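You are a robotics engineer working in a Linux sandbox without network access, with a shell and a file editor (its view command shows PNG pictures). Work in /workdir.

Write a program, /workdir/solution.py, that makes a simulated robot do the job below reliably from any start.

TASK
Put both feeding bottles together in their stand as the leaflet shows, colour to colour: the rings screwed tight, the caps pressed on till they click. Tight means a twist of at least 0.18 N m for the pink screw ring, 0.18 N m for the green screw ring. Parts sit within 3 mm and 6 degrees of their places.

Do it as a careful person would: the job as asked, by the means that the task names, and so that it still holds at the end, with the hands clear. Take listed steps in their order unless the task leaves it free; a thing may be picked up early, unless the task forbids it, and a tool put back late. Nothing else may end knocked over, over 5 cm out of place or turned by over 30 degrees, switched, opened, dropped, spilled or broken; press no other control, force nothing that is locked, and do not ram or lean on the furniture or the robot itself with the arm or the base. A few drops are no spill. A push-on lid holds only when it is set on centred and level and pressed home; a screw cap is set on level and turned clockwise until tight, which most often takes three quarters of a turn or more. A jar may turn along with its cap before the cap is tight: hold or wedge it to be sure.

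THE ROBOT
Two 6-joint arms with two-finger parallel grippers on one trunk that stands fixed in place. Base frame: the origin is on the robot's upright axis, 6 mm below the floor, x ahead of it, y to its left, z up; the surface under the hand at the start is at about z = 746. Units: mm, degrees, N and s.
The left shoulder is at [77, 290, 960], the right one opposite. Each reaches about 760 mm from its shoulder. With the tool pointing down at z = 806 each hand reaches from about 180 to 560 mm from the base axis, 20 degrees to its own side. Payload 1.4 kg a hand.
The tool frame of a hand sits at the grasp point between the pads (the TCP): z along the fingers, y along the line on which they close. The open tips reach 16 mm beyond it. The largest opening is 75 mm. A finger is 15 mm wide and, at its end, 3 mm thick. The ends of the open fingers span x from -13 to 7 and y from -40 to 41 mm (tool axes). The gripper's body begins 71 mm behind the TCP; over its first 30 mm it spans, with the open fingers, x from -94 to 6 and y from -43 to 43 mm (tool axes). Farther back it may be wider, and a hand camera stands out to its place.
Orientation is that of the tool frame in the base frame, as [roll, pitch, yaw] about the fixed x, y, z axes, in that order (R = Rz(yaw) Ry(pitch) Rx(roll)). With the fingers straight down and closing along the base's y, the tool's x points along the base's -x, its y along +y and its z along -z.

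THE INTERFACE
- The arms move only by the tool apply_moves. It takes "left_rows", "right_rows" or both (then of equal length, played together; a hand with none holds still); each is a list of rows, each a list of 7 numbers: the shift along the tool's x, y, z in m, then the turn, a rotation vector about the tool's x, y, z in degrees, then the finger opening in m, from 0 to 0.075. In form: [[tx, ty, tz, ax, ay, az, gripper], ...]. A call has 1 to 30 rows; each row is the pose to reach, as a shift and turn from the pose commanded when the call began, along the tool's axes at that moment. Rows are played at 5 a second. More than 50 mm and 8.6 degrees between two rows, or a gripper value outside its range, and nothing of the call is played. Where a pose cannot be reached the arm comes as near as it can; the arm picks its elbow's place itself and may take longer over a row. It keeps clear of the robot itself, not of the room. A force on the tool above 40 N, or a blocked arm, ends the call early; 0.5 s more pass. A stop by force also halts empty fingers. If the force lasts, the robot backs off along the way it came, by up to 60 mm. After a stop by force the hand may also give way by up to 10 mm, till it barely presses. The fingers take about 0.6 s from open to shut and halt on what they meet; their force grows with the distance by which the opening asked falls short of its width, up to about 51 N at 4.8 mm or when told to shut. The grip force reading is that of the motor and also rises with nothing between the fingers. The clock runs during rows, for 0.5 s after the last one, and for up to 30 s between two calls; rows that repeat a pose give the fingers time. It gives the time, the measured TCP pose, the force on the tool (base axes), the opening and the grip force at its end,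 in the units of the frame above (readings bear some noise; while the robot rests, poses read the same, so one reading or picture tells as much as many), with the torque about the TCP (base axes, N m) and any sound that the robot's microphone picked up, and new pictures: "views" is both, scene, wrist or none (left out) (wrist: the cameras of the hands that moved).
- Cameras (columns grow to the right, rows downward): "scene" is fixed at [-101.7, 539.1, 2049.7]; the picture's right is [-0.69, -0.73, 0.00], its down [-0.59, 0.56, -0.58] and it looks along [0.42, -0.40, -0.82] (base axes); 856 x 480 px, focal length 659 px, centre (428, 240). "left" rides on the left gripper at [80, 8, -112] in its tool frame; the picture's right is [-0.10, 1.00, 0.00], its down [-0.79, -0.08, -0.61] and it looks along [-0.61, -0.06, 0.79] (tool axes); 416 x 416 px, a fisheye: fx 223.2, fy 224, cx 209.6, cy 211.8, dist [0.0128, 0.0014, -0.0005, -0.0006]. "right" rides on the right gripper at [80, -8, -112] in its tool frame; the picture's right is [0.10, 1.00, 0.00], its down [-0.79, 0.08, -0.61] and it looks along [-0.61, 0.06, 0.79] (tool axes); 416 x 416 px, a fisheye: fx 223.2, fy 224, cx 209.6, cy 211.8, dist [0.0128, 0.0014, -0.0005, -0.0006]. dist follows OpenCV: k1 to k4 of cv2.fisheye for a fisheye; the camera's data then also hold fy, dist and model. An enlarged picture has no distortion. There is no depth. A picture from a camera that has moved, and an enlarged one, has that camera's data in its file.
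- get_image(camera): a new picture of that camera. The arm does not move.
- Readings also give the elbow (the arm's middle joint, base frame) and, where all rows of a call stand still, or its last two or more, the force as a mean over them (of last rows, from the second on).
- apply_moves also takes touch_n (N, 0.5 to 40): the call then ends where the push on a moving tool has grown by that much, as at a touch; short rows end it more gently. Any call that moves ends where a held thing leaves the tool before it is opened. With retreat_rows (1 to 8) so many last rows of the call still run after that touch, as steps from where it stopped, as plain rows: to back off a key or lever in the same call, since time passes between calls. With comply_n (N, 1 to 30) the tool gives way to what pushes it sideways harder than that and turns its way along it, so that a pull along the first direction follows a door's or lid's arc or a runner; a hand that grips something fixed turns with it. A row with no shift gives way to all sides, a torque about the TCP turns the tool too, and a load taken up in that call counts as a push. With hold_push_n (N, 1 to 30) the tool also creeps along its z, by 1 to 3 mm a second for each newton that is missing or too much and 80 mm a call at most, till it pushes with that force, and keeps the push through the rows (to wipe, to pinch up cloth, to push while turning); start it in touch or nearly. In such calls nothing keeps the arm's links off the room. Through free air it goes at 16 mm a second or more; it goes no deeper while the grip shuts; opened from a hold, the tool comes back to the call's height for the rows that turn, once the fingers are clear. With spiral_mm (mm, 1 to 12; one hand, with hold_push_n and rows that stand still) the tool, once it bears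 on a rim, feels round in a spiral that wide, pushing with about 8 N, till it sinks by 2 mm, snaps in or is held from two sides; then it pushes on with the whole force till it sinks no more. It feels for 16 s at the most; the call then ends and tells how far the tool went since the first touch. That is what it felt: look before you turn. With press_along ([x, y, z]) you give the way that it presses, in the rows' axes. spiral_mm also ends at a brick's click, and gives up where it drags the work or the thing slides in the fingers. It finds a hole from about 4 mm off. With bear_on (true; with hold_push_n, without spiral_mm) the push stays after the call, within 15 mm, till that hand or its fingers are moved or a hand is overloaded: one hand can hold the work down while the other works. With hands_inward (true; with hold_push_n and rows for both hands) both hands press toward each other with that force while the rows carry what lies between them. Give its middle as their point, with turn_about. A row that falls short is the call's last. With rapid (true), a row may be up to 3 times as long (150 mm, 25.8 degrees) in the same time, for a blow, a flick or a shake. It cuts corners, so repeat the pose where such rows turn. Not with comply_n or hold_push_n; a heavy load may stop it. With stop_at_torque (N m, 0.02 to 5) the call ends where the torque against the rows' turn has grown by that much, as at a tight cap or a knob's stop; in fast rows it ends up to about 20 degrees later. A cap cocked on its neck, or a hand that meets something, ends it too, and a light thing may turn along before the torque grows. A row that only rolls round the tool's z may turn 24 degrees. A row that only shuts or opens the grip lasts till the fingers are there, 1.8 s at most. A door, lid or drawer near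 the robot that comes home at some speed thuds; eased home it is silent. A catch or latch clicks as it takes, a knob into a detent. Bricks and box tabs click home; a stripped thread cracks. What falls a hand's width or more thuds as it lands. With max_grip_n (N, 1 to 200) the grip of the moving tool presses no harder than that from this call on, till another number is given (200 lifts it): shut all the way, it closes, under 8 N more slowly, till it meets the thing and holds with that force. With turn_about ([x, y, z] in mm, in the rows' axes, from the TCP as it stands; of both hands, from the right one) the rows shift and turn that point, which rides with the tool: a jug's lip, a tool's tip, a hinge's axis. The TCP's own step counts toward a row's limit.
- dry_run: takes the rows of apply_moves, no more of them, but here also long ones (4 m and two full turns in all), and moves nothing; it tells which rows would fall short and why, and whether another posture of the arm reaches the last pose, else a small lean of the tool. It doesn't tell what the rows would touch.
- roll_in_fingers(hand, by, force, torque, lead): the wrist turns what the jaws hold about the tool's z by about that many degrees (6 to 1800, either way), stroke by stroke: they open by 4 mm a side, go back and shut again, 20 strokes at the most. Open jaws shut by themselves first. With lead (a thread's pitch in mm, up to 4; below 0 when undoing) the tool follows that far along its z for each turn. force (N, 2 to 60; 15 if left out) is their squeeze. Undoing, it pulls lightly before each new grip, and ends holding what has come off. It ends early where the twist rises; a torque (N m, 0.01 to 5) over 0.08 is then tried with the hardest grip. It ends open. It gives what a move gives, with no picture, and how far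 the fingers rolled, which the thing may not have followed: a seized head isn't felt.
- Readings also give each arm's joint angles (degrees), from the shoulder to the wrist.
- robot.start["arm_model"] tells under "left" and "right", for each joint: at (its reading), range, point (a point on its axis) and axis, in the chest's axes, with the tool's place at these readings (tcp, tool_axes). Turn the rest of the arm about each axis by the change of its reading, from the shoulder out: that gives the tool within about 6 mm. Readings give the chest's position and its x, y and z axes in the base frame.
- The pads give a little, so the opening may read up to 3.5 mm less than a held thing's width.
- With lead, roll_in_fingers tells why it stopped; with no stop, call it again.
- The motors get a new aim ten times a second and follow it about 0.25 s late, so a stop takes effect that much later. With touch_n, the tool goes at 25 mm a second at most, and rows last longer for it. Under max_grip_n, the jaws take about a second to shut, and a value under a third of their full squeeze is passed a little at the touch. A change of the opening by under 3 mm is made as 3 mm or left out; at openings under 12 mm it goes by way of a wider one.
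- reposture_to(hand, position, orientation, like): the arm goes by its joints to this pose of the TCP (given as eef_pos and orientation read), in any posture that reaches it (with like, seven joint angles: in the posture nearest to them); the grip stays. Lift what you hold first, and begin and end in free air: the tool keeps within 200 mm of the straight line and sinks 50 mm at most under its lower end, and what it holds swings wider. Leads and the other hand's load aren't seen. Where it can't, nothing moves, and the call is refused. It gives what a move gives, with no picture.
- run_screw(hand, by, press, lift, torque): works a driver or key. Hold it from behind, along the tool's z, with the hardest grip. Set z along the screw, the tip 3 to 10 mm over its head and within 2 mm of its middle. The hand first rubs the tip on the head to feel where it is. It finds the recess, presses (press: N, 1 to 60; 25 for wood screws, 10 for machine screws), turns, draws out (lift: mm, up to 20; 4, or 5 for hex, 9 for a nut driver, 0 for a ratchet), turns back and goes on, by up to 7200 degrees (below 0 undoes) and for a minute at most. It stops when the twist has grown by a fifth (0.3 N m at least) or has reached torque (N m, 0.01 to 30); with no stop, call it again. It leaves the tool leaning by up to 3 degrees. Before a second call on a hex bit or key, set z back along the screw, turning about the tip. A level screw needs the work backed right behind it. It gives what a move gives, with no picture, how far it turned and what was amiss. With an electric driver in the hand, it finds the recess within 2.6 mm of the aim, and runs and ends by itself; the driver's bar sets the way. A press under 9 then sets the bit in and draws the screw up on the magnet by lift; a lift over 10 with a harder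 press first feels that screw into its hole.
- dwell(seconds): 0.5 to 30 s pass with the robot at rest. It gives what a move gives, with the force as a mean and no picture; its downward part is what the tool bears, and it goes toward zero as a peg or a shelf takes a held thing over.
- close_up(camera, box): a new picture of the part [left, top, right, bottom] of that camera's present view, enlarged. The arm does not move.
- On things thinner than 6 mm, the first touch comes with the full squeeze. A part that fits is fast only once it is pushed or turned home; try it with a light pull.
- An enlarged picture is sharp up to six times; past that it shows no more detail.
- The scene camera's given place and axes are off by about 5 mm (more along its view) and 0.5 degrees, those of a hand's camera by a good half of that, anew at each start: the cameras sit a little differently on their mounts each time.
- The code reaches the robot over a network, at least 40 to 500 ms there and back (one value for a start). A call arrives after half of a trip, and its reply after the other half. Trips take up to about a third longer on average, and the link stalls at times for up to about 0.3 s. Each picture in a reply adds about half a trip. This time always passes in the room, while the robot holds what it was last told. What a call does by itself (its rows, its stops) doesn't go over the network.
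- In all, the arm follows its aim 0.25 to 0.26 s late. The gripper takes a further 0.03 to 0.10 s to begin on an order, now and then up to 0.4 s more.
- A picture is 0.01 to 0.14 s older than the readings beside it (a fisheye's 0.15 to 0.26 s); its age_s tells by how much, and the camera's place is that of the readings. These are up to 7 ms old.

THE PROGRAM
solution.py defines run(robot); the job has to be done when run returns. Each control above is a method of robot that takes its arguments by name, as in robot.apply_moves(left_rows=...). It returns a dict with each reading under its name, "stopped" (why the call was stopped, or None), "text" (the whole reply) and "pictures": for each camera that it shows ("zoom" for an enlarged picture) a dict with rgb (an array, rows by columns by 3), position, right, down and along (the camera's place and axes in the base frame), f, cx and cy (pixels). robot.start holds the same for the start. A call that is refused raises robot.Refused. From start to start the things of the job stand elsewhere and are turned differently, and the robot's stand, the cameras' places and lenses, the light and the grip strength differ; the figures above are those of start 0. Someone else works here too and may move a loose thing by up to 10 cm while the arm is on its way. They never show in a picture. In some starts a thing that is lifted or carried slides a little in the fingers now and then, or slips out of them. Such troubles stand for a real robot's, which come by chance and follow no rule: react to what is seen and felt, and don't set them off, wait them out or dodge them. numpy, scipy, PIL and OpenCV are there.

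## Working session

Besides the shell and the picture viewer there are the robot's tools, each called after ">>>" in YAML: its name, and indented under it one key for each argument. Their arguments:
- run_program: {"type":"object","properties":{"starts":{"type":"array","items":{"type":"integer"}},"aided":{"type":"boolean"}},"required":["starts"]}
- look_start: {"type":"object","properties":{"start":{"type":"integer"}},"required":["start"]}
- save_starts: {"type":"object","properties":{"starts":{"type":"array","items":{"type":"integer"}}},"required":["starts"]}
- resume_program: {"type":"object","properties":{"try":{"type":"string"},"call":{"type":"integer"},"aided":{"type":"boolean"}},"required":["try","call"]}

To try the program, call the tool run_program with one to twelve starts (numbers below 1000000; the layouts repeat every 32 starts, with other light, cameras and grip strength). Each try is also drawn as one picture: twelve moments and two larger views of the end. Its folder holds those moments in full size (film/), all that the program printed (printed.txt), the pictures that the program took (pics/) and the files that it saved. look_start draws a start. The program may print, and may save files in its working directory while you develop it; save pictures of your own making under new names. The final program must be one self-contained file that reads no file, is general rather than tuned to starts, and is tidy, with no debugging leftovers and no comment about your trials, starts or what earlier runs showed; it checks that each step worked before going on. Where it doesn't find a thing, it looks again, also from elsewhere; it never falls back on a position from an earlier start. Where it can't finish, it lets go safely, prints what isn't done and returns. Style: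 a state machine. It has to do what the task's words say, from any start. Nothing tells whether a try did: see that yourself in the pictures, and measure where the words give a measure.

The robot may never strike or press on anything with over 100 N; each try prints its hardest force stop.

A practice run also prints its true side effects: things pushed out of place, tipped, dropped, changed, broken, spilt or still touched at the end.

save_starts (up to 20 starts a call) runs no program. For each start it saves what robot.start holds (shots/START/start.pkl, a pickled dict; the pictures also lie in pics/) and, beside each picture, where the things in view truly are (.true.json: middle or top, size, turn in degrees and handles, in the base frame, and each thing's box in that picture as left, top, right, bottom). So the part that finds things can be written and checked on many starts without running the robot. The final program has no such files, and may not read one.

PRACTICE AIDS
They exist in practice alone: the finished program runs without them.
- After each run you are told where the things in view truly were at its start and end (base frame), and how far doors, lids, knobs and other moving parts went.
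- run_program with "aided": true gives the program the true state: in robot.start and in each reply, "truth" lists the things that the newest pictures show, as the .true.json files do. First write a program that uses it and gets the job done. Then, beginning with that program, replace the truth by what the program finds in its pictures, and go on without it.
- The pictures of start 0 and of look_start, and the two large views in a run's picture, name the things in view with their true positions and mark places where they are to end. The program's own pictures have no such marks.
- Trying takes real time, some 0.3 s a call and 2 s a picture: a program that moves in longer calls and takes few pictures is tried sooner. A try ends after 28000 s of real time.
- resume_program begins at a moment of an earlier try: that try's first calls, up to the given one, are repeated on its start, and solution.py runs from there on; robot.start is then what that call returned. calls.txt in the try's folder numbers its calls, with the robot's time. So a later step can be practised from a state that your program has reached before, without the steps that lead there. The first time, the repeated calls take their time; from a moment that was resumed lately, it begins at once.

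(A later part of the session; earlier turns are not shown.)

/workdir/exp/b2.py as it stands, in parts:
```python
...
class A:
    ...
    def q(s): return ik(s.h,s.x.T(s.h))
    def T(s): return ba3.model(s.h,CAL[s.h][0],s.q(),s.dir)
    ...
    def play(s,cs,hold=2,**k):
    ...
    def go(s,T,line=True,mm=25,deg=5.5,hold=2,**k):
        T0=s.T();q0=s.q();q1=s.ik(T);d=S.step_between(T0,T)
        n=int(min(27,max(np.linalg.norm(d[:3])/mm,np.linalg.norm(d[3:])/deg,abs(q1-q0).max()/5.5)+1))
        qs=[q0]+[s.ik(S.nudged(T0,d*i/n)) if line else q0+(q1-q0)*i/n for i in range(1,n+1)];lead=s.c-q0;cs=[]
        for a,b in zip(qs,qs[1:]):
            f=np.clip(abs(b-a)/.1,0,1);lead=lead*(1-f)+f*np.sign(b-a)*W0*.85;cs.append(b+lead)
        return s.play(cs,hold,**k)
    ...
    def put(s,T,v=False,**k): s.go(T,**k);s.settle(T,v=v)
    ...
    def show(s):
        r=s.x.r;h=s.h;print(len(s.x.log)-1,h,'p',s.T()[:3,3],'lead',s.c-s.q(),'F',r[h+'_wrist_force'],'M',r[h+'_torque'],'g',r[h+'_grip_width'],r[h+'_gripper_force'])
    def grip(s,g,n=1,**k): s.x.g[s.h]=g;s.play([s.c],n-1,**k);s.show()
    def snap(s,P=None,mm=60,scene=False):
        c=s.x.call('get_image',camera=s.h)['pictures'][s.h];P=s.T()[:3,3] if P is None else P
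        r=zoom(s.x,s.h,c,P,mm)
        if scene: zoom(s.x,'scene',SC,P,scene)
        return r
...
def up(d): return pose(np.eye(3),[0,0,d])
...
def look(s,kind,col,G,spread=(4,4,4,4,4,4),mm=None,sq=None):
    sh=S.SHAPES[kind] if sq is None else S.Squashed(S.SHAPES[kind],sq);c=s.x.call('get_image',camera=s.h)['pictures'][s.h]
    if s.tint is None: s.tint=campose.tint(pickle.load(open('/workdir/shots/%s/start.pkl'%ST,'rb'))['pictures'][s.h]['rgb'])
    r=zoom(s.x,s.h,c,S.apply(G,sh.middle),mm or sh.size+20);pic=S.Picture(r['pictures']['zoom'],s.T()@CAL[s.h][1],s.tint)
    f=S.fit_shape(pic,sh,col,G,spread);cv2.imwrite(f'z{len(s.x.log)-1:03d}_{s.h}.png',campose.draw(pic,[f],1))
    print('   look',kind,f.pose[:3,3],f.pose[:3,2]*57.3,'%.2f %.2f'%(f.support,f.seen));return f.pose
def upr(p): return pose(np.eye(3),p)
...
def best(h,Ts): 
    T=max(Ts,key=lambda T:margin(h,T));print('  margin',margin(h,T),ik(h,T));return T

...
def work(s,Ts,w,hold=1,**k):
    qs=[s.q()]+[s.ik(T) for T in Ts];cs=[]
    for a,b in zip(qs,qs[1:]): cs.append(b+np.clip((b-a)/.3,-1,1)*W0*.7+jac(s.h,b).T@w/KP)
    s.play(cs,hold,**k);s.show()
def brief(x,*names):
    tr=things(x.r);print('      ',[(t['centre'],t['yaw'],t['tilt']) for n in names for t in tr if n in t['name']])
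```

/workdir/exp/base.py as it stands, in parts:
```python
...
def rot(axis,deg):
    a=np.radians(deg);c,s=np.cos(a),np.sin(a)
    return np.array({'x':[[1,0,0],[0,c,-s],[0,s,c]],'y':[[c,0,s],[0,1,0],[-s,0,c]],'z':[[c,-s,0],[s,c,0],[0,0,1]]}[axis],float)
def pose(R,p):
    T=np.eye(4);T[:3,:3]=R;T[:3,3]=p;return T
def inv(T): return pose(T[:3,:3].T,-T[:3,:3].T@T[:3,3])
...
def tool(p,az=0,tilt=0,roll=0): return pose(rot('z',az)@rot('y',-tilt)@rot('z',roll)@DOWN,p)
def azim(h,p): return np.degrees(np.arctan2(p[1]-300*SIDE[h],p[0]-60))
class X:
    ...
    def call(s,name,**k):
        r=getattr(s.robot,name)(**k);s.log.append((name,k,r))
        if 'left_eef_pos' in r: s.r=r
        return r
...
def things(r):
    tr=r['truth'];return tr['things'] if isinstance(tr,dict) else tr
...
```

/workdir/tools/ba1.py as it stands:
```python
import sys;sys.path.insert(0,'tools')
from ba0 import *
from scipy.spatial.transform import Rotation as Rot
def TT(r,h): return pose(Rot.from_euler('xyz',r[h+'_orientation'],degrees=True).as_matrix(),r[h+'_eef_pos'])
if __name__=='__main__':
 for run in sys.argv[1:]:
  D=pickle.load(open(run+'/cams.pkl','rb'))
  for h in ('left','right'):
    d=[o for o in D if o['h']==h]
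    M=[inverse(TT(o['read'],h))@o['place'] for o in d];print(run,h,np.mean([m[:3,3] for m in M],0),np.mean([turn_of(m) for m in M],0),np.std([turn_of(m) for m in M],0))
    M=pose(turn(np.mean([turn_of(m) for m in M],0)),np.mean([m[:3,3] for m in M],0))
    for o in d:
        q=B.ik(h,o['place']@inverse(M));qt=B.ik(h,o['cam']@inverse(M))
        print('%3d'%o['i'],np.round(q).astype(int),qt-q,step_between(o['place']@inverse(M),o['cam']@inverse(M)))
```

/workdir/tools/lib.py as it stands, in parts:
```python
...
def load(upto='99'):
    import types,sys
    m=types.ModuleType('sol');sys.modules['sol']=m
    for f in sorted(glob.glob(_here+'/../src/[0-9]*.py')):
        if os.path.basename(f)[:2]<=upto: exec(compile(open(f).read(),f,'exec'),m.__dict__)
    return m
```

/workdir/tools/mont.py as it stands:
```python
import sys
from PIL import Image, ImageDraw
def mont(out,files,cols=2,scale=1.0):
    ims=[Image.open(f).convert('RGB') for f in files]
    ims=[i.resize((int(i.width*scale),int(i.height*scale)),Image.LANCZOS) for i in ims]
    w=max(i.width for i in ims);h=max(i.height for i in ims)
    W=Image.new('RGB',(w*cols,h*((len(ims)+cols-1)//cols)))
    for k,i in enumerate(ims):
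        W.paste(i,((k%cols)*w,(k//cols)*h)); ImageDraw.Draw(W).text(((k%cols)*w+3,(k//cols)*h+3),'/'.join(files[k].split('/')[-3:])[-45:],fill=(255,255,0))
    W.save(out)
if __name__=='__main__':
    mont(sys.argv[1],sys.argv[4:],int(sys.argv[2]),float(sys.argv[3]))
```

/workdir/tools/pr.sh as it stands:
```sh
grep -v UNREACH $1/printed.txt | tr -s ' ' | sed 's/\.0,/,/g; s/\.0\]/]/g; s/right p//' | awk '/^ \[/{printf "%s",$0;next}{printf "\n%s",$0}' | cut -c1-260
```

```bash
cd /workdir && cat tools/ba3.py; sed -n 1,40p tools/ba2.py; cat tools/fing.py tools/campose.py tools/lib.py
```

```text
import sys;sys.path.insert(0,'tools')
from ba2 import *
import fing
def mountoff(run,h):
    F,Zm=fing.pics(run,h);o=[]
    for i,g in enumerate((37.5,20)):
        m=(Zm[i].colour('grey')>.5)&(Zm[i].rgb.max(2)<130)
        for s in(-1,1):
            u=Zm[i].project(np.array([2,s*g,16.]));x,y=u.astype(int);w=cv2.morphologyEx(np.uint8(m[y-25:y+25,x-18:x+18]),cv2.MORPH_OPEN,np.ones((3,3)))
            ys,xs=np.nonzero(w);k=ys<ys.min()+3;o.append((Zm[i],np.array([xs[k].mean()+x-18,ys.min()+y-25]),s*(g+.5)))
    return np.array([7.5,0,11.5])-fing.tri(o)[0]
def model(h,x,q,s=0): return about(np.array([60,300*B.SIDE[h],960.]),x[27:30])@shift(x[24:27])@chain(h,q+x[:6]+x[12:18]*grav(h,q)+x[18:24]*s)[1]
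if __name__=='__main__':
 for run in sys.argv[1:]:
  D=pickle.load(open(run+'/cams.pkl','rb'));log=pickle.load(open(run+'/log.pkl','rb'));cal={}
  for h in ('left','right'):
    d=[o for o in D if o['h']==h]
    M=[inverse(TT(o['read'],h))@o['place'] for o in d]
    M=pose(turn(np.mean([turn_of(m) for m in M],0)),np.mean([m[:3,3] for m in M],0))
    for o in d:
        o['q']=B.ik(h,o['place']@inverse(M));o['W']=root(np.linalg.inv(o['cov']+np.diag([.1,.1,.1,.02,.02,.02])**2))
        i=max(i for i in range(o['i']+1) if 'left_eef_pos' in log[i][2]);o['s']=np.zeros(6)
        for i0 in range(i-1,-1,-1):
            if 'left_eef_pos' in log[i0][2]:
                dq=o['q']-B.canon(h,log[i0][2][h+'_joint angles']);o['s']=np.where(o['s']==0,np.sign(dq)*(abs(dq)>.5),o['s'])
    def res(x,o): return step_between(model(h,x,o['q'],o['s'])@pose(turn(x[9:12]),x[6:9]+M[:3,3])@pose(M[:3,:3]),o['cam'])
    sd=np.r_[[2]*6,[.5]*3,[.3]*3,[.5]*6,[.3]*6,[8]*3,[.5]*3];x0=np.zeros(30);x0[6:9]=mountoff(run,h)
    s=least_squares(lambda x:np.r_[np.concatenate([o['W']@res(x,o) for o in d]),(x-x0)/sd],x0,loss='soft_l1',f_scale=2)
    R=np.array([res(s.x,o) for o in d]);print(run,h,'cost %.0f'%(2*s.cost),'rms',R.std(0),'mount along',x0[6:9]@M[:3,:3]);x=s.x;print('  off',x[:6],'m',x[6:9]-x0[6:9],x[9:12],'\n  sag',x[13:17],'bl',x[18:24],'base',x[24:])
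    cal[h]=(s.x,pose(turn(x[9:12]),x[6:9]+M[:3,3])@pose(M[:3,:3]))
  pickle.dump(cal,open(run+'/cal.pkl','wb'))
import sys;sys.path.insert(0,'tools')
from ba1 import *
rot=B.rot
def chain(h,q,L=np.zeros(12)):
    F=[];R=rot('z',q[0]);p=np.array([60,300*B.SIDE[h],960.]);F.append((p,R[:,2]));p=p+R@[20+L[0],L[1],0]
    F.append((p,R[:,1]));R=R@rot('x',L[6])@rot('y',q[1])@rot('z',L[7]);p=p+R@[0,0,264+L[2]];F.append((p,R[:,1]))
    R=R@rot('x',L[8])@rot('y',q[2])@rot('x',L[9]);p=p+R@[245+L[3],0,60];F.append((p,R[:,1]))
    R=R@rot('y',q[3])@rot('z',L[10]);p=p+R@[0,0,-74+L[4]];F.append((p,R[:,0]))
    R=R@rot('x',q[4])@rot('y',L[11]);p=p+R@[L[5],0,0];F.append((p,R[:,2]));R=R@rot('z',q[5])@B.DOWN
    return F,pose(R,p+R@[44,0,166.3])
def grav(h,q):
    F,T=chain(h,q);ms=[(1,(F[1][0]+F[2][0])/2,1.4),(2,(F[2][0]+F[3][0])/2,1.0),(3,F[3][0],.45),(4,F[4][0],.4),(5,apply(T,[-35,0,-110]),.8)]
    return np.array([sum(np.cross((c-F[j][0])/1000,[0,0,-9.81*m])@F[j][1] for k,c,m in ms if k>=j) for j in range(6)])
if __name__=='__main__':
 for run in sys.argv[1:]:
  D=pickle.load(open(run+'/cams.pkl','rb'));log=pickle.load(open(run+'/log.pkl','rb'))
  for h in ('left','right'):
    d=[o for o in D if o['h']==h]
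    M=[inverse(TT(o['read'],h))@o['place'] for o in d]
    M=pose(turn(np.mean([turn_of(m) for m in M],0)),np.mean([m[:3,3] for m in M],0))
    for o in d:
        o['q']=B.ik(h,o['place']@inverse(M));o['g']=grav(h,o['q']);o['W']=root(np.linalg.inv(o['cov']+np.diag([.1,.1,.1,.02,.02,.02])**2))
        i=max(i for i in range(o['i']+1) if 'left_eef_pos' in log[i][2])
        for i0 in range(i-1,-1,-1):
            if 'left_eef_pos' in log[i0][2]:
                dq=o['q']-B.canon(h,log[i0][2][h+'_joint angles'])
                if i0==i-1 or 's' not in o: o['s']=np.zeros(6)
                o['s']=np.where(o['s']==0,np.sign(dq)*(abs(dq)>.5),o['s'])
    def res(x,o):
        return step_between(nudged(np.eye(4),np.zeros(6))@about(np.array([60,300*B.SIDE[h],960.]),x[27:30])@shift(x[24:27])@chain(h,o['q']+x[:6]+x[12:18]*o['g']+x[18:24]*o['s'],x[30:42])[1]@pose(turn(x[9:12]),x[6:9]+M[:3,3])@pose(M[:3,:3]),o['cam'])
    print(run,h)
    for n in (12,18,24,30,42):
        sd=np.r_[[2]*6,[3]*3,[.4]*3,[.5]*6,[.3]*6,[3]*3,[.5]*3,[2]*6,[.5]*6][:n]
        full=lambda x:np.r_[x,np.zeros(42-n)]
        s=least_squares(lambda x:np.r_[np.concatenate([o['W']@res(full(x),o) for o in d]),x/sd],np.zeros(n),loss='soft_l1',f_scale=2)
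        R=np.array([res(full(s.x),o) for o in d]);print(n,'cost %.0f'%(2*s.cost),len(d)*6,'rms',R.std(0))
        if n in(24,42): print(s.x.reshape(-1,6))
import sys;sys.path.insert(0,'tools')
from ba1 import *
from campose import place,tint
def tri(obs):
    A=np.zeros((3,3));b=np.zeros(3)
    for pic,u,off in obs:
        d=pic.rays(np.array(u,float));P=np.eye(3)-np.outer(d,d);A+=P;b+=P@(pic.place[:3,3]-off*Y)
    p=np.linalg.solve(A,b);return p,max(norm(pic.project(p+off*Y)-u) for pic,u,off in obs)
def pics(run,h):
    log=pickle.load(open(run+'/log.pkl','rb'));F=[];Zm=[]
    for i,(n,k,r) in enumerate(log):
        if n=='get_image' and k['camera']==h:
            T=TT(log[i-2][2],h);p=r['pictures'][h];z=log[i-1][2]['pictures']['zoom'];t=tint(p['rgb'])
            F.append(Picture(p,inverse(T)@place(p),t));Zm.append(Picture(z,inverse(T)@place(z),t))
    return F,Zm
if __name__=='__main__':
  F,Zm=pics('runs/007_start12','left')
  def t(name,P,s,*uv):
    print(name,*tri([(P[i],(np.array(u)-[624*i,624*(P is Zm)])/1.5-.17,s*[37.5,20,0][i]) for i,u in enumerate(uv) if u]))
  t('tipL',Zm,-1,(104,906),(818,899),(1554,889));t('tipR',Zm,1,(516,873),(1044,880),(1554,889))
  t('padend',Zm,-1,(22,1207),(724,1207),(1531,1196));t('kink',Zm,-1,(55,987),(776,987),(1515,978));t('kinkR',Zm,1,(595,958),(1106,967),(1595,975))
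  t('outer',F,-1,(118,428),(784,430),(1474,430));t('outerR',F,1,(531,427),(1102,438),(1650,447))
  t('inner',F,-1,(166,430),(846,432),(1545,428));t('rack',F,1,(320,437),(877,440),(1428,442));t('rack2',F,1,(320,475),(877,475),(1428,474))
  t('lowtip',Zm,-1,(122,950),(833,945));t('lowtipR',Zm,1,(506,918),(1038,925))
  for run in ('4','7','12','15'):
    for h in('left','right'):
        F,Zm=pics('runs/007_start'+run,h);o=[]
        for i,g in enumerate((37.5,20)):
            m=(Zm[i].colour('grey')>.5)&(Zm[i].rgb.max(2)<130)
            for s in(-1,1):
                u=Zm[i].project(np.array([2,s*g,16.]));x,y=u.astype(int);w=cv2.morphologyEx(np.uint8(m[y-25:y+25,x-18:x+18]),cv2.MORPH_OPEN,np.ones((3,3)))
                ys,xs=np.nonzero(w);k=ys<ys.min()+3;o.append((Zm[i],np.array([xs[k].mean()+x-18,ys.min()+y-25]),s*(g+.5)))
        print(run,h,*tri(o))
# true camera pose of every hand picture from the true places; saves per-object fits
import sys,pickle;sys.path.insert(0,'tools');import lib;lib.load('30')
from sol import *
np.set_printoptions(precision=2,suppress=True,linewidth=200)
def tint(rgb):
    uv=tints_of(rgb);m=(uv[...,0]<-.05)&(uv[...,1]>.18)&(uv[...,1]<.6)&(rgb[...,1]>40);t=np.median(uv[m],0)
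    for _ in range(8): t=np.median(uv[norm(uv-t,axis=2)<.06],0)
    return t
def place(p): 
    R=np.array([p['right'],p['down'],p['along']]).T;u,_,v=np.linalg.svd(R);return pose(u@v,p['position'])
def truths(r):
    tr=r['truth'];tr=tr['things'] if isinstance(tr,dict) else tr;out=[]
    for t in tr:
        k=t['name'].split()[-1];c=t['name'].split()[0]
        if k in SHAPES: out.append([k,c,pose(turn(Z*t['yaw']) if k=='stand' else np.eye(3),np.array(t['centre'])-Z*SHAPES[k].height/2),np.array(t['centre'])])
    return out
def draw(pic,fits,k=2):
    im=cv2.resize(pic.rgb[...,::-1].astype(np.uint8),None,fx=k,fy=k)
    for f in fits:
        if hasattr(f,'debug'):
            for u,a in zip(*f.debug[:2]): cv2.circle(im,tuple(np.int32(((u+.5)*k-.5)*16)),14,(0,255,255) if a else (0,0,255),-1,16,4)
            cv2.putText(im,'%.2f %.2f'%(f.support,f.seen),tuple(np.int32(f.debug[0].mean(0)*k)),0,.45,(255,255,255))
    return im
if __name__=='__main__':
  for run in sys.argv[1:]:
    log=pickle.load(open(run+'/log.pkl','rb'));TR=[t for t in truths(log[0][2])]
    tn={h:tint(next(r['pictures'][h]['rgb'] for n,k,r in log[1:] if h in r.get('pictures',{}))) for h in('left','right')}
    sc=log[0][2]['pictures']['scene'];out=[];ims=[];tube={}
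    for i,(n,k,r) in enumerate(log):
        if 'left_eef_pos' in r: last=r
        for c,p in r.get('pictures',{}).items():
            h=k.get('camera',c)
            if h=='scene' or i==0: continue
            pic=Picture(p,place(p),tn[h]);fits=[]
            for j,(kind,col,T,cen) in enumerate(TR):
                if not pic.shows(pic.project(cen)) or (cen-pic.place[:3,3])@pic.place[:3,2]<0: continue
                if kind=='tube':
                    G=lambda a:pose(turn(Z*a)@turn(Y*82.3),cen)@shift(-56*Z)
                    f=max((fit_shape(pic,SHAPES[kind],col,G(a),[14,14,14,3,3,12]) for a in ([tube[j]] if j in tube else range(0,360,20))),key=lambda f:f.support*f.seen)
                    if f.support*f.seen>.8: tube[j]=heading(f.pose[:3,2])
                else: f=fit_shape(pic,SHAPES[kind],col,T,[14,14,14,4,4,4])
                fits.append(f)
                if f.support>.75 and f.seen>.7: out.append(dict(i=i,h=h,zoom=c=='zoom',j=j,kind=kind,fit=f,place=pic.place,read={a:b for a,b in last.items() if a.startswith(h)},t=last['time_s']))
            if i<30: ims.append(draw(pic,fits))
    pickle.dump((TR,out),open(run+'/fits.pkl','wb'));print(run,len(out))
    cv2.imwrite('view/a.png',cv2.resize(np.vstack([np.hstack(ims[k:k+4]) for k in (4,12,16)]),None,fx=.6,fy=.6,interpolation=cv2.INTER_AREA))
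import glob,os
_here=os.path.dirname(os.path.abspath(__file__))
def load(upto='99'):
    import types,sys
    m=types.ModuleType('sol');sys.modules['sol']=m
    for f in sorted(glob.glob(_here+'/../src/[0-9]*.py')):
        if os.path.basename(f)[:2]<=upto: exec(compile(open(f).read(),f,'exec'),m.__dict__)
    return m
```

```bash
cd /workdir && cat > exp/e12.py <<'E'
def main(x):
    L,R=A(x,'left'),A(x,'right');x.call('get_image',camera='right')
    work(R,[R.T()],np.zeros(6));H=R.T();print(R.q())
    R.go(up(36)@H,mm=8);brief(x,'green screw','green feed','stand')
    H=tool([375,-75,948],36,0,90);R.go(pose(R.T()[:3,:3],H[:3,3]));R.put(H,line=False);brief(x,'green screw','green feed','stand');print(R.q())
    b=np.array([t for t in things(x.r) if 'green feed' in t['name']][0]['centre'])
    G=tool(b-[0,0,10],-50,70);L.go(G@upr([0,0,-70]),line=False);L.put(G@upr([0,0,-50]));L.put(G);L.grip(0);R.snap(scene=200);x.call('get_image',camera='right')
    for i in range(24):
        R.play([R.c-np.eye(6)[5]*k*2 for k in (1,2,3,4)],hold=3);print(R.q()[5].round(1),(R.c-R.q())[5].round(1),x.r['right_torque'][2],x.r['left_torque'][2],end='');brief(x,'green screw','green feed')
E
cat exp/base.py exp/b2.py exp/e12.py > solution.py
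```

```text
(no output)
```

>>> resume_program:
  try: "016_start15"
  call: 337
  aided: true

```text
start 15: the program crashed; ended at 490 s after 23 calls; force stops 0; side effects: feed collar green is still touched; picture: runs/020_start15/film.png
truly, at the start (base frame, mm): beech bottle stand middle [436.0, 1.0, 757.0], turned -83.0 degrees; pink feeding bottle middle [604.0, -166.0, 802.0], turned 75.0 degrees; blue vent tube middle [395.0, 283.0, 751.0], turned -159.0 degrees; amber teat middle [337.0, -11.0, 759.0], turned -175.0 degrees; green feeding bottle middle [572.0, 196.0, 802.0], turned 8.0 degrees; blue vent tube middle [370.0, 179.0, 751.0], turned -95.0 degrees; amber teat middle [533.0, 104.0, 759.0], turned -77.0 degrees; pink screw ring middle [277.0, 318.0, 751.0], turned 145.0 degrees; pink teat cap middle [518.0, -268.0, 764.0], turned 85.0 degrees; green screw ring middle [449.0, -185.0, 751.0], turned -64.0 degrees; green teat cap middle [562.0, -20.0, 764.0], turned 132.0 degrees; white draining block middle [504.0, 311.0, 757.0], turned -86.0 degrees
truly, at the end (base frame, mm): beech bottle stand middle [437.0, 0.0, 757.0], turned -84.0 degrees; pink feeding bottle middle [604.0, -166.0, 802.0], turned 75.0 degrees; blue vent tube middle [373.0, -77.0, 901.0], turned -116.0 degrees; amber teat middle [337.0, -11.0, 759.0], turned -175.0 degrees; green feeding bottle middle [373.0, -78.0, 880.0], turned 172.0 degrees; blue vent tube middle [370.0, 179.0, 751.0], turned -95.0 degrees; amber teat middle [374.0, -76.0, 969.0], turned 165.0 degrees; pink screw ring middle [277.0, 318.0, 751.0], turned 145.0 degrees; pink teat cap middle [518.0, -268.0, 764.0], turned 85.0 degrees; green screw ring middle [373.0,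 -77.0, 942.0], turned 47.0 degrees; green teat cap middle [562.0, -20.0, 764.0], turned 132.0 degrees; white draining block middle [504.0, 311.0, 757.0], turned -86.0 degrees; leaflet middle [781.0, -10.0, 872.0], turned -87.0 degrees
51.73 877.15] lead [-0.14  0.    0.05 -0.05  0.    0.04] F [-1.0, -0.3, -0.9] M [-0.04, -0.02, -0.02] g 47.3 53.7
[ 39.57  39.58 -16.38 -25.41  -1.11 110.07]
       [([441.0, -53.0, 899.0], 66.0, 2), ([440.0, -54.0, 837.0], -169.0, 2), ([437.0, 0.0, 757.0], -84.0, 0)]
7 settled 2 [ 0.43 -0.47  0.54 -0.24 -0.15 -0.56]
       [([374.0, -75.0, 942.0], 47.0, 1), ([374.0, -76.0, 880.0], 172.0, 1), ([437.0, 0.0, 757.0], -84.0, 0)]
[ 43.54  25.25  -9.88 -17.51  -1.03  86.6 ]
21 settled 12 [ 0.19 -0.6   1.57 -0.09 -0.12  0.31]
  !! 22 ['left hand out of reach, approached as far as the arm can: row 2 (row 2: the arm would meet the other arm; short by 16.0 mm and 2.0 degrees)']
Traceback (most recent call last):
  File "solution.py", line 65, in run
    try: main(x)
         ~~~~^^^
  File "solution.py", line 196, in main
    G=tool(b-[0,0,10],-50,70);L.go(G@upr([0,0,-70]),line=False);L.put(G@upr([0,0,-50]));L.put(G);L.grip(0);R.snap(scene=200);x.call('get_image',camera='right')
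                                                                                        ~~~~~^^^
  File "solution.py", line 151, in put
    def put(s,T,v=False,**k): s.go(T,**k);s.settle(T,v=v)
                              ~~~~^^^^^^^
  File "solution.py", line 131, in go
    return s.play(cs,hold,**k)
           ~~~~~~^^^^^^^^^^^^^
  File "solution.py", line 123, in play
    if 'out of reach' in r['text']: sync(s)
                                    ~~~~^^^
  File "solution.py", line 182, in sync
    q=s.q();T=fk(s.h,q);r=s.x.call('reposture_to',hand=s.h,position=list(map(float,T[:3,3])),orientation=list(map(float,Rot.from_matrix(T[:3,:3]).as_euler('xyz',degrees=True))),like=s.x.r[s.h+'_joint angles']);s.c=q;s.show();print(r['text'][-200:])
                          ~~~~~~~~^^^^^^^^^^^^^^^^^^^^^^^^^^^^^^^^^^^^^^^^^^^^^^^^^^^^^^^^^^^^^^^^^^^^^^^^^^^^^^^^^^^^^^^^^^^^^^^^^^^^^^^^^^^^^^^^^^^^^^^^^^^^^^^^^^^^^^^^^^^^^^^^^^^^^^^^^^^^^^^^^^^^^^^^^^^^^^^
  File "solution.py", line 45, in call
    r=getattr(s.robot,name)(**k);s.log.append((name,k,r))
Refused: it found no way there; nothing moved
```

```bash
cd /workdir && sh tools/pr.sh runs/020_start15 | sed 's/lead \[[^]]*\]//' | head -24; ls runs/020_start15
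```

```text
2  [442.96 -51.73 877.15]  F [-1, -0.3, -0.9] M [-0.04, -0.02, -0.02] g 47.3 53.7
[ 39.57 39.58 -16.38 -25.41 -1.11 110.07] [([441, -53, 899], 66, 2), ([440, -54, 837], -169, 2), ([437, 0, 757], -84, 0)]
7 settled 2 [ 0.43 -0.47 0.54 -0.24 -0.15 -0.56] [([374, -75, 942], 47, 1), ([374, -76, 880], 172, 1), ([437, 0, 757], -84, 0)]
[ 43.54 25.25 -9.88 -17.51 -1.03 86.6 ]
21 settled 12 [ 0.19 -0.6 1.57 -0.09 -0.12 0.31]
 !! 22 ['left hand out of reach, approached as far as the arm can: row 2 (row 2: the arm would meet the other arm; short by 16.0 mm and 2.0 degrees)']
Traceback (most recent call last):
 File "solution.py", line 65, in run
 try: main(x)
 ~~~~^^^
 File "solution.py", line 196, in main
 G=tool(b-[0,0,10],-50,70);L.go(G@upr([0,0,-70]),line=False);L.put(G@upr([0,0,-50]));L.put(G);L.grip(0);R.snap(scene=200);x.call('get_image',camera='right')
 ~~~~~^^^
 File "solution.py", line 151, in put
 def put(s,T,v=False,**k): s.go(T,**k);s.settle(T,v=v)
 ~~~~^^^^^^^
 File "solution.py", line 131, in go
 return s.play(cs,hold,**k)
 ~~~~~~^^^^^^^^^^^^^
calls.txt
film
film.png
log.pkl
pics
printed.txt
solution.py
```

View /workdir/runs/020_start15/film.png

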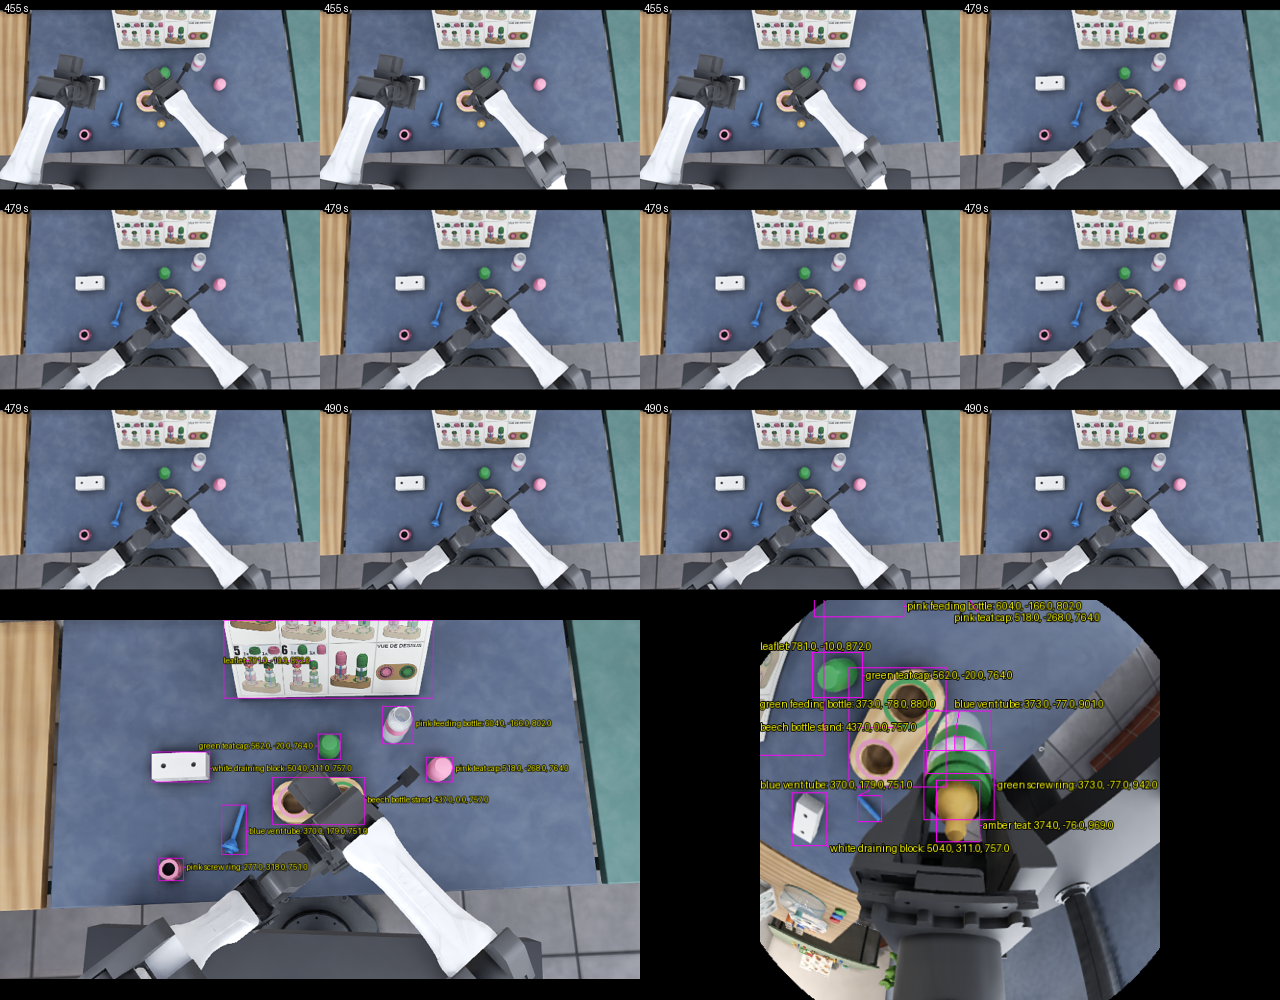

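```bash
cd /workdir && sed -i 's/36,0,90)/36,0,0)/; s/range(24)/range(13)/' exp/e12.py && cat exp/base.py exp/b2.py exp/e12.py > solution.py
```

```text
(no output)
```

>>> resume_program:
  try: "016_start15"
  call: 337
  aided: true

```text
start 15: the program ran to its end; ended at 511 s after 38 calls; force stops 0; side effects: feed bottle green is still touched; feed collar green is still touched; picture: runs/021_start15/film.png
truly, at the start (base frame, mm): beech bottle stand middle [436.0, 1.0, 757.0], turned -83.0 degrees; pink feeding bottle middle [604.0, -166.0, 802.0], turned 75.0 degrees; blue vent tube middle [395.0, 283.0, 751.0], turned -159.0 degrees; amber teat middle [337.0, -11.0, 759.0], turned -175.0 degrees; green feeding bottle middle [572.0, 196.0, 802.0], turned 8.0 degrees; blue vent tube middle [370.0, 179.0, 751.0], turned -95.0 degrees; amber teat middle [533.0, 104.0, 759.0], turned -77.0 degrees; pink screw ring middle [277.0, 318.0, 751.0], turned 145.0 degrees; pink teat cap middle [518.0, -268.0, 764.0], turned 85.0 degrees; green screw ring middle [449.0, -185.0, 751.0], turned -64.0 degrees; green teat cap middle [562.0, -20.0, 764.0], turned 132.0 degrees; white draining block middle [504.0, 311.0, 757.0], turned -86.0 degrees
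truly, at the end (base frame, mm): beech bottle stand middle [437.0, 0.0, 757.0], turned -84.0 degrees; pink feeding bottle middle [604.0, -166.0, 802.0], turned 75.0 degrees; blue vent tube middle [399.0, -81.0, 897.0], turned 102.0 degrees; amber teat middle [337.0, -11.0, 759.0], turned -175.0 degrees; green feeding bottle middle [401.0, -84.0, 876.0], turned 31.0 degrees; blue vent tube middle [370.0, 179.0, 751.0], turned -95.0 degrees; amber teat middle [389.0, -70.0, 963.0], turned 23.0 degrees; pink screw ring middle [277.0, 318.0, 751.0], turned 145.0 degrees; pink teat cap middle [518.0, -268.0, 764.0], turned 85.0 degrees; green screw ring middle [393.0, -74.0, 938.0], turned -98.0 degrees; green teat cap middle [562.0, -20.0, 764.0], turned 132.0 degrees; leaflet middle [781.0, -10.0, 872.0], turned -87.0 degrees; white draining block middle [504.0, 311.0, 757.0], turned -86.0 degrees
, 960.0]
chest axes: [[1.0, 0.0, 0.0], [0.0, 1.0, 0.0], [0.0, 0.0, 1.0]]
-49.1 -0.1 0.04 0.09       [([392.0, -74.0, 938.0], -97.0, 12), ([401.0, -85.0, 876.0], 32.0, 12)]
  !! 31 ['right hand out of reach, approached as far as the arm can: row 3 (row 3: the arm would meet the other arm; short by 4.0 mm and 4.0 degrees)']
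32 right p [391.81 -72.42 942.68] lead [ 0.03 -0.08  0.12 -0.06  0.    0.07] F [0.9, 0.4, -1.1] M [0.03, 0.08, 0.0] g 47.2 53.6

right_joint angles: [35.0, 36.8, 0.0, 62.9, 79.4, 101.7, 50.1]
right_elbow: [205.9, -198.1, 1170.9]
chest position: [-0.1, -0.0, 960.0]
chest axes: [[1.0, 0.0, 0.0], [0.0, 1.0, 0.0], [0.0, 0.0, 1.0]]
-50.1 0.1 0.0 0.04       [([393.0, -74.0, 938.0], -98.0, 13), ([401.0, -84.0, 876.0], 31.0, 13)]
  !! 33 ['right hand out of reach, approached as far as the arm can: row 2 (row 2: the arm would meet the other arm; short by 2.0 mm and 3.0 degrees)']
34 right p [391.91 -72.54 942.64] lead [ 0.01 -0.02  0.04 -0.01 -0.   -0.01] F [-0.6, -0.9, -0.8] M [-0.02, 0.04, -0.03] g 47.2 53.9

right_joint angles: [35.0, 36.8, 0.0, 62.9, 79.4, 101.7, 50.1]
right_elbow: [205.9, -198.1, 1170.9]
chest position: [-0.1, -0.0, 960.0]
chest axes: [[1.0, 0.0, 0.0], [0.0, 1.0, 0.0], [0.0, 0.0, 1.0]]
-50.0 -0.0 -0.03 0.05       [([393.0, -74.0, 938.0], -98.0, 13), ([401.0, -84.0, 876.0], 31.0, 13)]
  !! 35 ['right hand out of reach, approached as far as the arm can: row 2 (row 2: the arm would meet the other arm; short by 2.0 mm and 3.0 degrees)']
36 right p [391.93 -72.54 942.6 ] lead [-0.02 -0.01  0.02  0.01 -0.   -0.08] F [-0.4, -0.1, -0.9] M [0.0, 0.08, 0.01] g 47.2 53.1

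right_joint angles: [35.0, 36.8, 0.0, 62.9, 79.4, 101.7, 50.1]
right_elbow: [205.9, -198.1, 1170.9]
chest position: [-0.1, -0.0, 960.0]
chest axes: [[1.0, 0.0, 0.0], [0.0, 1.0, 0.0], [0.0, 0.0, 1.0]]
-50.0 -0.1 0.01 0.03       [([393.0, -74.0, 938.0], -98.0, 13), ([401.0, -84.0, 876.0], 31.0, 13)]
  !! 37 ['right hand out of reach, approached as far as the arm can: row 2 (row 2: the arm would meet the other arm; short by 3.0 mm and 4.0 degrees)']
38 right p [391.95 -72.62 942.56] lead [-0.01  0.01 -0.01  0.02 -0.   -0.1 ] F [0.1, -0.4, -0.3] M [0.01, 0.02, 0.03] g 47.2 53.3

right_joint angles: [35.0, 36.8, 0.0, 62.9, 79.4, 101.7, 50.1]
right_elbow: [205.9, -198.1, 1170.9]
chest position: [-0.1, -0.0, 960.0]
chest axes: [[1.0, 0.0, 0.0], [0.0, 1.0, 0.0], [0.0, 0.0, 1.0]]
-50.0 -0.1 0.03 0.03       [([393.0, -74.0, 938.0], -98.0, 13), ([401.0, -84.0, 876.0], 31.0, 13)]
```

```bash
cd /workdir && sh tools/pr.sh runs/021_start15 | sed 's/lead \[[^]]*\]//' | head -14
```

```text
2  [442.87 -51.83 877.07]  F [-1, -0.3, -1] M [-0.02, -0.04, -0.01] g 47.3 53.7
[ 39.58 39.56 -16.35 -25.43 -1.11 110.07] [([441, -53, 900], 66, 1), ([440, -54, 837], -169, 1), ([437, 0, 757], -84, 0)]
5 settled 0 [ 0.26 0.09 1.33 -0.09 -0.34 -0.57] [([375, -75, 942], -43, 1), ([374, -74, 879], 82, 1), ([437, 0, 757], -84, 0)]
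[ 36.73 36.28 -26.41 -11.54 -1.11 3.17]
9 settled 2 [ 0.32 0.25 -0.05 0.31 0.13 0.22]
14 settled 4 [ 0.48 -0.11 0.05 0.18 0.12 0. ]
15 left p [373.43 -74.07 869.01]  F [-1.1, 2.4, 0.4] M [-0.31, -0.22, 0.02] g 48.1 54.4
0.6 -6.7 0.81 -0.57 [([384, -91, 942], -47, 3), ([385, -94, 880], 79, 3)]
-11.3 -2.9 0.2 -0.23 [([383, -91, 942], -58, 6), ([387, -96, 880], 70, 6)]
 !! 22 ['stopped in row 7 (left hand): the held thing left the tool; the commanded pose is now the measured one']
-20.1 0.0 -0.03 -0.02 [([386, -91, 941], -68, 10), ([393, -98, 879], 61, 10)]
-27.3 -0.9 0.07 0.01 [([387, -88, 940], -75, 11), ([394, -96, 879], 54, 11)]
-34.8 -1.4 0.07 0.02 [([388, -84, 939], -82, 12), ([396, -94, 878], 46, 12)]
```

```bash
cd /workdir && tail -2 runs/019_start15/calls.txt | cut -c1-150; sed -i "s/;s.show();print(r\['text'\]\[-200:\])//" exp/b2.py; cat > exp/e13.py <<'E'
def main(x):
    L,R=A(x,'left'),A(x,'right');z0=739;x.call('get_image',camera='right')
    R.go(tool([430,-60,925],33,8,105));R.go(tool([430,-60,970],33,30,60));R.snap([442,-58,880]);brief(x,'green screw','green feed','stand')
    tr=[t for t in things(x.r) if 'green screw' in t['name']][0]['centre'];seat=np.array(tr)+[0,0,4.5]
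    t=np.array([562,-20,z0]);g=tool([0,0,24],0,35)
    G=best('right',[pose(rot('z',azim('right',t)),t)@g]);R.go(up(210)@G,line=False);R.put(up(90)@G);P=look(R,'cap','green',upr(t))
    G=pose(rot('z',azim('right',t)+35),[*P[:2,3],z0])@tool([0,0,24],0,42);g=tool([0,0,24],0,42);R.put(up(90)@G);R.put(G);R.snap()
    R.grip(0);R.go(up(210)@G);P=look(R,'cap','green',R.T()@inv(g),sq=.93);brief(x,'green teat');print(R.T()@inv(g))
    H=best('right',[pose(rot('z',y),seat)@g for y in range(0,360,5)])
    R.put(up(55)@H,line=False);P=look(R,'ring','green',upr(seat-[0,0,16.2]),(2,2,2,1,1,1))
    R.put(up(14)@H);R.snap(seat)
    for d in (8,2): R.go(up(d)@H,mm=3);R.show();brief(x,'green teat','green screw','green feed')
    for f in (4,8,12,16,20,24,28,32): work(R,[R.T()],[0,0,-f,0,0,0]);brief(x,'green teat','green screw','green feed')
    R.snap(seat);work(R,[R.T()],[0,0,0,0,0,0]);R.grip(70);R.go(up(60)@R.T());R.snap(seat,90);brief(x,'green teat','green screw','green feed')
E
cat exp/base.py exp/b2.py exp/e13.py > solution.py
```

```text
358 495.9 s apply_moves
359 496.9 s apply_moves
```

>>> resume_program:
  try: "019_start15"
  call: 359
  aided: true

```text
start 15: the program ran to its end; ended at 563 s after 55 calls; force stops 0; side effects: none; picture: runs/022_start15/film.png
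truly, at the start (base frame, mm): beech bottle stand middle [436.0, 1.0, 757.0], turned -83.0 degrees; pink feeding bottle middle [604.0, -166.0, 802.0], turned 75.0 degrees; blue vent tube middle [395.0, 283.0, 751.0], turned -159.0 degrees; amber teat middle [337.0, -11.0, 759.0], turned -175.0 degrees; green feeding bottle middle [572.0, 196.0, 802.0], turned 8.0 degrees; blue vent tube middle [370.0, 179.0, 751.0], turned -95.0 degrees; amber teat middle [533.0, 104.0, 759.0], turned -77.0 degrees; pink screw ring middle [277.0, 318.0, 751.0], turned 145.0 degrees; pink teat cap middle [518.0, -268.0, 764.0], turned 85.0 degrees; green screw ring middle [449.0, -185.0, 751.0], turned -64.0 degrees; green teat cap middle [562.0, -20.0, 764.0], turned 132.0 degrees; white draining block middle [504.0, 311.0, 757.0], turned -86.0 degrees
truly, at the end (base frame, mm): beech bottle stand middle [439.0, -6.0, 757.0], turned -87.0 degrees; pink feeding bottle middle [604.0, -166.0, 802.0], turned 75.0 degrees; blue vent tube middle [441.0, -59.0, 831.0], turned 109.0 degrees; amber teat middle [337.0, -11.0, 759.0], turned -175.0 degrees; green feeding bottle middle [441.0, -58.0, 810.0], turned 37.0 degrees; blue vent tube middle [370.0, 179.0, 751.0], turned -95.0 degrees; amber teat middle [441.0, -60.0, 899.0], turned 31.0 degrees; pink screw ring middle [277.0, 318.0, 751.0], turned 145.0 degrees; pink teat cap middle [518.0, -268.0, 764.0], turned 85.0 degrees; green screw ring middle [441.0, -58.0, 872.0], turned -89.0 degrees; green teat cap middle [441.0, -58.0, 902.0], turned 128.0 degrees; white draining block middle [504.0, 311.0, 757.0], turned -86.0 degrees; leaflet middle [781.0, -10.0, 872.0], turned -87.0 degrees
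] F [-0.3, -1.4, 3.3] M [-0.05, 0.11, 0.06] g 48.8 54.2
       [([443.0, -57.0, 905.0], 128.0, 1), ([442.0, -57.0, 873.0], -89.0, 0), ([442.0, -58.0, 810.0], 37.0, 0)]
41 right p [440.21 -59.44 903.63] lead [-0.01  1.3   0.88  2.34 -0.69 -0.06] F [0.6, -0.5, 3.0] M [0.07, -0.01, 0.06] g 48.8 53.5
       [([441.0, -58.0, 904.0], 128.0, 2), ([441.0, -58.0, 873.0], -89.0, 0), ([441.0, -58.0, 810.0], 37.0, 0)]
42 right p [439.   -59.79 902.21] lead [-0.03  2.39  1.93  5.31 -1.26 -0.11] F [-0.2, -0.5, 6.1] M [0.2, -0.16, 0.06] g 48.8 54.2
       [([441.0, -58.0, 903.0], 128.0, 2), ([441.0, -58.0, 872.0], -89.0, 0), ([441.0, -58.0, 810.0], 37.0, 0)]
43 right p [437.09 -60.57 900.59] lead [-0.05  3.75  2.82  7.88 -1.79 -0.1 ] F [2.3, 1.4, 9.6] M [0.11, 0.07, 0.06] g 48.8 54.0
       [([441.0, -58.0, 903.0], 128.0, 2), ([441.0, -59.0, 872.0], -89.0, 0), ([441.0, -59.0, 810.0], 37.0, 0)]
44 right p [436.04 -60.9  898.59] lead [ 0.14  4.79  3.83 10.74 -2.64 -0.23] F [2.7, 1.3, 14.8] M [0.04, 0.15, -0.05] g 49.0 54.8
       [([441.0, -58.0, 902.0], 128.0, 2), ([440.0, -59.0, 872.0], -89.0, 0), ([441.0, -59.0, 810.0], 36.0, 0)]
  !! 45 ['heard: snap']
45 right p [434.32 -62.15 895.43] lead [-0.16  6.08  4.52 13.52 -3.09 -0.27] F [0.3, -0.5, 18.6] M [0.12, -0.07, 0.07] g 49.0 53.9
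       [([441.0, -58.0, 902.0], 128.0, 1), ([441.0, -59.0, 872.0], -89.0, 0), ([441.0, -59.0, 810.0], 36.0, 0)]
46 right p [433.03 -62.32 891.37] lead [-0.05  6.89  5.84 15.74 -4.04 -0.36] F [3.2, 1.2, 23.3] M [0.13, -0.05, 0.02] g 49.0 53.6
       [([441.0, -58.0, 902.0], 128.0, 1), ([441.0, -59.0, 872.0], -89.0, 0), ([441.0, -59.0, 810.0], 36.0, 0)]
47 right p [432.66 -62.3  889.63] lead [-0.02  8.3   6.93 17.85 -4.65 -0.38] F [1.1, -0.2, 26.2] M [0.23, -0.12, 0.03] g 49.0 54.1
       [([441.0, -58.0, 902.0], 128.0, 1), ([441.0, -59.0, 872.0], -89.0, 0), ([441.0, -59.0, 810.0], 36.0, 0)]
48 right p [431.53 -62.41 888.27] lead [ 0.2   9.71  7.65 20.4  -5.37 -0.32] F [-1.6, 0.3, 29.0] M [0.29, -0.22, 0.01] g 49.0 53.9
       [([441.0, -58.0, 902.0], 128.0, 1), ([441.0, -59.0, 872.0], -89.0, 0), ([441.0, -59.0, 810.0], 36.0, 0)]
51 right p [439.02 -58.41 901.55] lead [-0.    1.13  0.69  1.05  0.23 -0.14] F [1.9, 0.6, 2.9] M [-0.07, 0.05, -0.07] g 49.0 54.0
52 right p [436.81 -59.69 898.64] lead [-0.01  1.12  0.23  1.03  0.26 -0.12] F [2.5, 1.3, 0.6] M [0.01, -0.07, -0.02] g 69.8 0.0
       [([441.0, -58.0, 902.0], 128.0, 0), ([441.0, -58.0, 872.0], -89.0, 0), ([441.0, -58.0, 810.0], 37.0, 0)]
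```

```bash
cd /workdir && sh tools/pr.sh runs/022_start15 | sed 's/lead \[[^]]*\]//' | head -40; ls runs/022_start15
```

```text
 [([442, -58, 873], -89, 0), ([442, -58, 810], 37, 0), ([439, -6, 757], -87, 0)]
 margin 50.76146802811026 [ 29.15 59.04 -19.24 -74.8 -0. 0. ]
7 settled 0 [ 0.05 -0.02 0.97 0.23 -0.47 0.09]
 look cap [561.55 -21.71 736.04] [-0.78 -0.43 57.29] 1.00 1.00
10 settled 0 [-0.21 -0.28 0.05 0.07 -0.15 0.33]
18 settled 7 [ 0.66 -0.1 -0.7 0.24 0.09 -0.2 ]
21  [560.74 -21.69 763.58]  F [-0.2, 0.8, 0.2] M [0, 0.03, 0.01] g 44.9 53.1
 look cap [565.36 -16.98 943.93] [ 0.13 -0.05 57.3 ] 0.67 1.00 [([566, -18, 972], 132, 0)]
[[ 0.44 -0.9 -0. 564.66] [ 0.9 0.44 0. -20.31] [ 0. -0. 1. 946.5 ] [ 0. 0. 0. 1. ]]
 margin 63.02036660426031 [ 26.91 19.11 16.98 -73.12 21.43 25.84]
28 settled 3 [-0.42 0.5 0.07 -0.3 -0.02 -0.15]
 look ring [440.51 -58.59 860.25] [ 0.19 -0.19 57.3 ] 0.81 1.00
36 settled 5 [-0.33 0.1 0.71 0.26 -0.18 -0.29]
39  [441.34 -58.75 909.46]  F [0.2, -0.5, 3.8] M [-0.09, 0.09, 0.08] g 48.8 53.9 [([443, -57, 910], 128, 1), ([442, -58, 872], -89, 0), ([442, -58, 810], 37, 0)]
40  [441.81 -58.64 904.84]  F [-0.3, -1.4, 3.3] M [-0.05, 0.11, 0.06] g 48.8 54.2 [([443, -57, 905], 128, 1), ([442, -57, 873], -89, 0), ([442, -58, 810], 37, 0)]
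41  [440.21 -59.44 903.63]  F [0.6, -0.5, 3] M [0.07, -0.01, 0.06] g 48.8 53.5 [([441, -58, 904], 128, 2), ([441, -58, 873], -89, 0), ([441, -58, 810], 37, 0)]
42  [439. -59.79 902.21]  F [-0.2, -0.5, 6.1] M [0.2, -0.16, 0.06] g 48.8 54.2 [([441, -58, 903], 128, 2), ([441, -58, 872], -89, 0), ([441, -58, 810], 37, 0)]
43  [437.09 -60.57 900.59]  F [2.3, 1.4, 9.6] M [0.11, 0.07, 0.06] g 48.8 54.0 [([441, -58, 903], 128, 2), ([441, -59, 872], -89, 0), ([441, -59, 810], 37, 0)]
44  [436.04 -60.9 898.59]  F [2.7, 1.3, 14.8] M [0.04, 0.15, -0.05] g 49.0 54.8 [([441, -58, 902], 128, 2), ([440, -59, 872], -89, 0), ([441, -59, 810], 36, 0)]
 !! 45 ['heard: snap']
45  [434.32 -62.15 895.43]  F [0.3, -0.5, 18.6] M [0.12, -0.07, 0.07] g 49.0 53.9 [([441, -58, 902], 128, 1), ([441, -59, 872], -89, 0), ([441, -59, 810], 36, 0)]
46  [433.03 -62.32 891.37]  F [3.2, 1.2, 23.3] M [0.13, -0.05, 0.02] g 49.0 53.6 [([441, -58, 902], 128, 1), ([441, -59, 872], -89, 0), ([441, -59, 810], 36, 0)]
47  [432.66 -62.3 889.63]  F [1.1, -0.2, 26.2] M [0.23, -0.12, 0.03] g 49.0 54.1 [([441, -58, 902], 128, 1), ([441, -59, 872], -89, 0), ([441, -59, 810], 36, 0)]
48  [431.53 -62.41 888.27]  F [-1.6, 0.3, 29] M [0.29, -0.22, 0.01] g 49.0 53.9 [([441, -58, 902], 128, 1), ([441, -59, 872], -89, 0), ([441, -59, 810], 36, 0)]
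51  [439.02 -58.41 901.55]  F [1.9, 0.6, 2.9] M [-0.07, 0.05, -0.07] g 49.0 54.0
52  [436.81 -59.69 898.64]  F [2.5, 1.3, 0.6] M [0.01, -0.07, -0.02] g 69.8 0.0 [([441, -58, 902], 128, 0), ([441, -58, 872], -89, 0), ([441, -58, 810], 37, 0)]
calls.txt
film
film.png
log.pkl
pics
printed.txt
solution.py
z005_right.png
z009_right.png
z020_right.png
z024_right.png
z030_right.png
z038_right.png
z050_right.png
z055_right.png
```

```bash
cd /workdir && ls shots/0 shots/0/pics; rm -f view/a.png; python3 tools/mont.py view/a.png 3 0.62 $(for i in 0 1 2 3 5 8 9 10 13 17 19 24; do echo shots/$i/pics/000_scene.png; done); python3 - <<'E'
import json
d=json.load(open('/workdir/shots/1/pics/000_scene.true.json'))
t=d['things'] if isinstance(d,dict) else d
for x in t:
    if 'leaf' in x['name'] or 'tube' in x['name']: print(x)
E
```

```text
shots/0:
pics
start.pkl

shots/0/pics:
000_left.json
000_left.png
000_left.true.json
000_right.json
000_right.png
000_right.true.json
000_scene.json
000_scene.png
000_scene.true.json
{'name': 'blue vent tube', 'centre': [588.0, 275.0, 760.0], 'size': [36.0, 36.0, 112.0], 'yaw': 96.0, 'tilt': 82, 'foot_top_z': [732.0, 789.0], 'box': [433, 155, 468, 175]}
{'name': 'blue vent tube', 'centre': [289.0, 142.0, 760.0], 'size': [36.0, 36.0, 112.0], 'yaw': 13.0, 'tilt': 82, 'foot_top_z': [732.0, 789.0], 'box': [332, 207, 357, 235]}
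```

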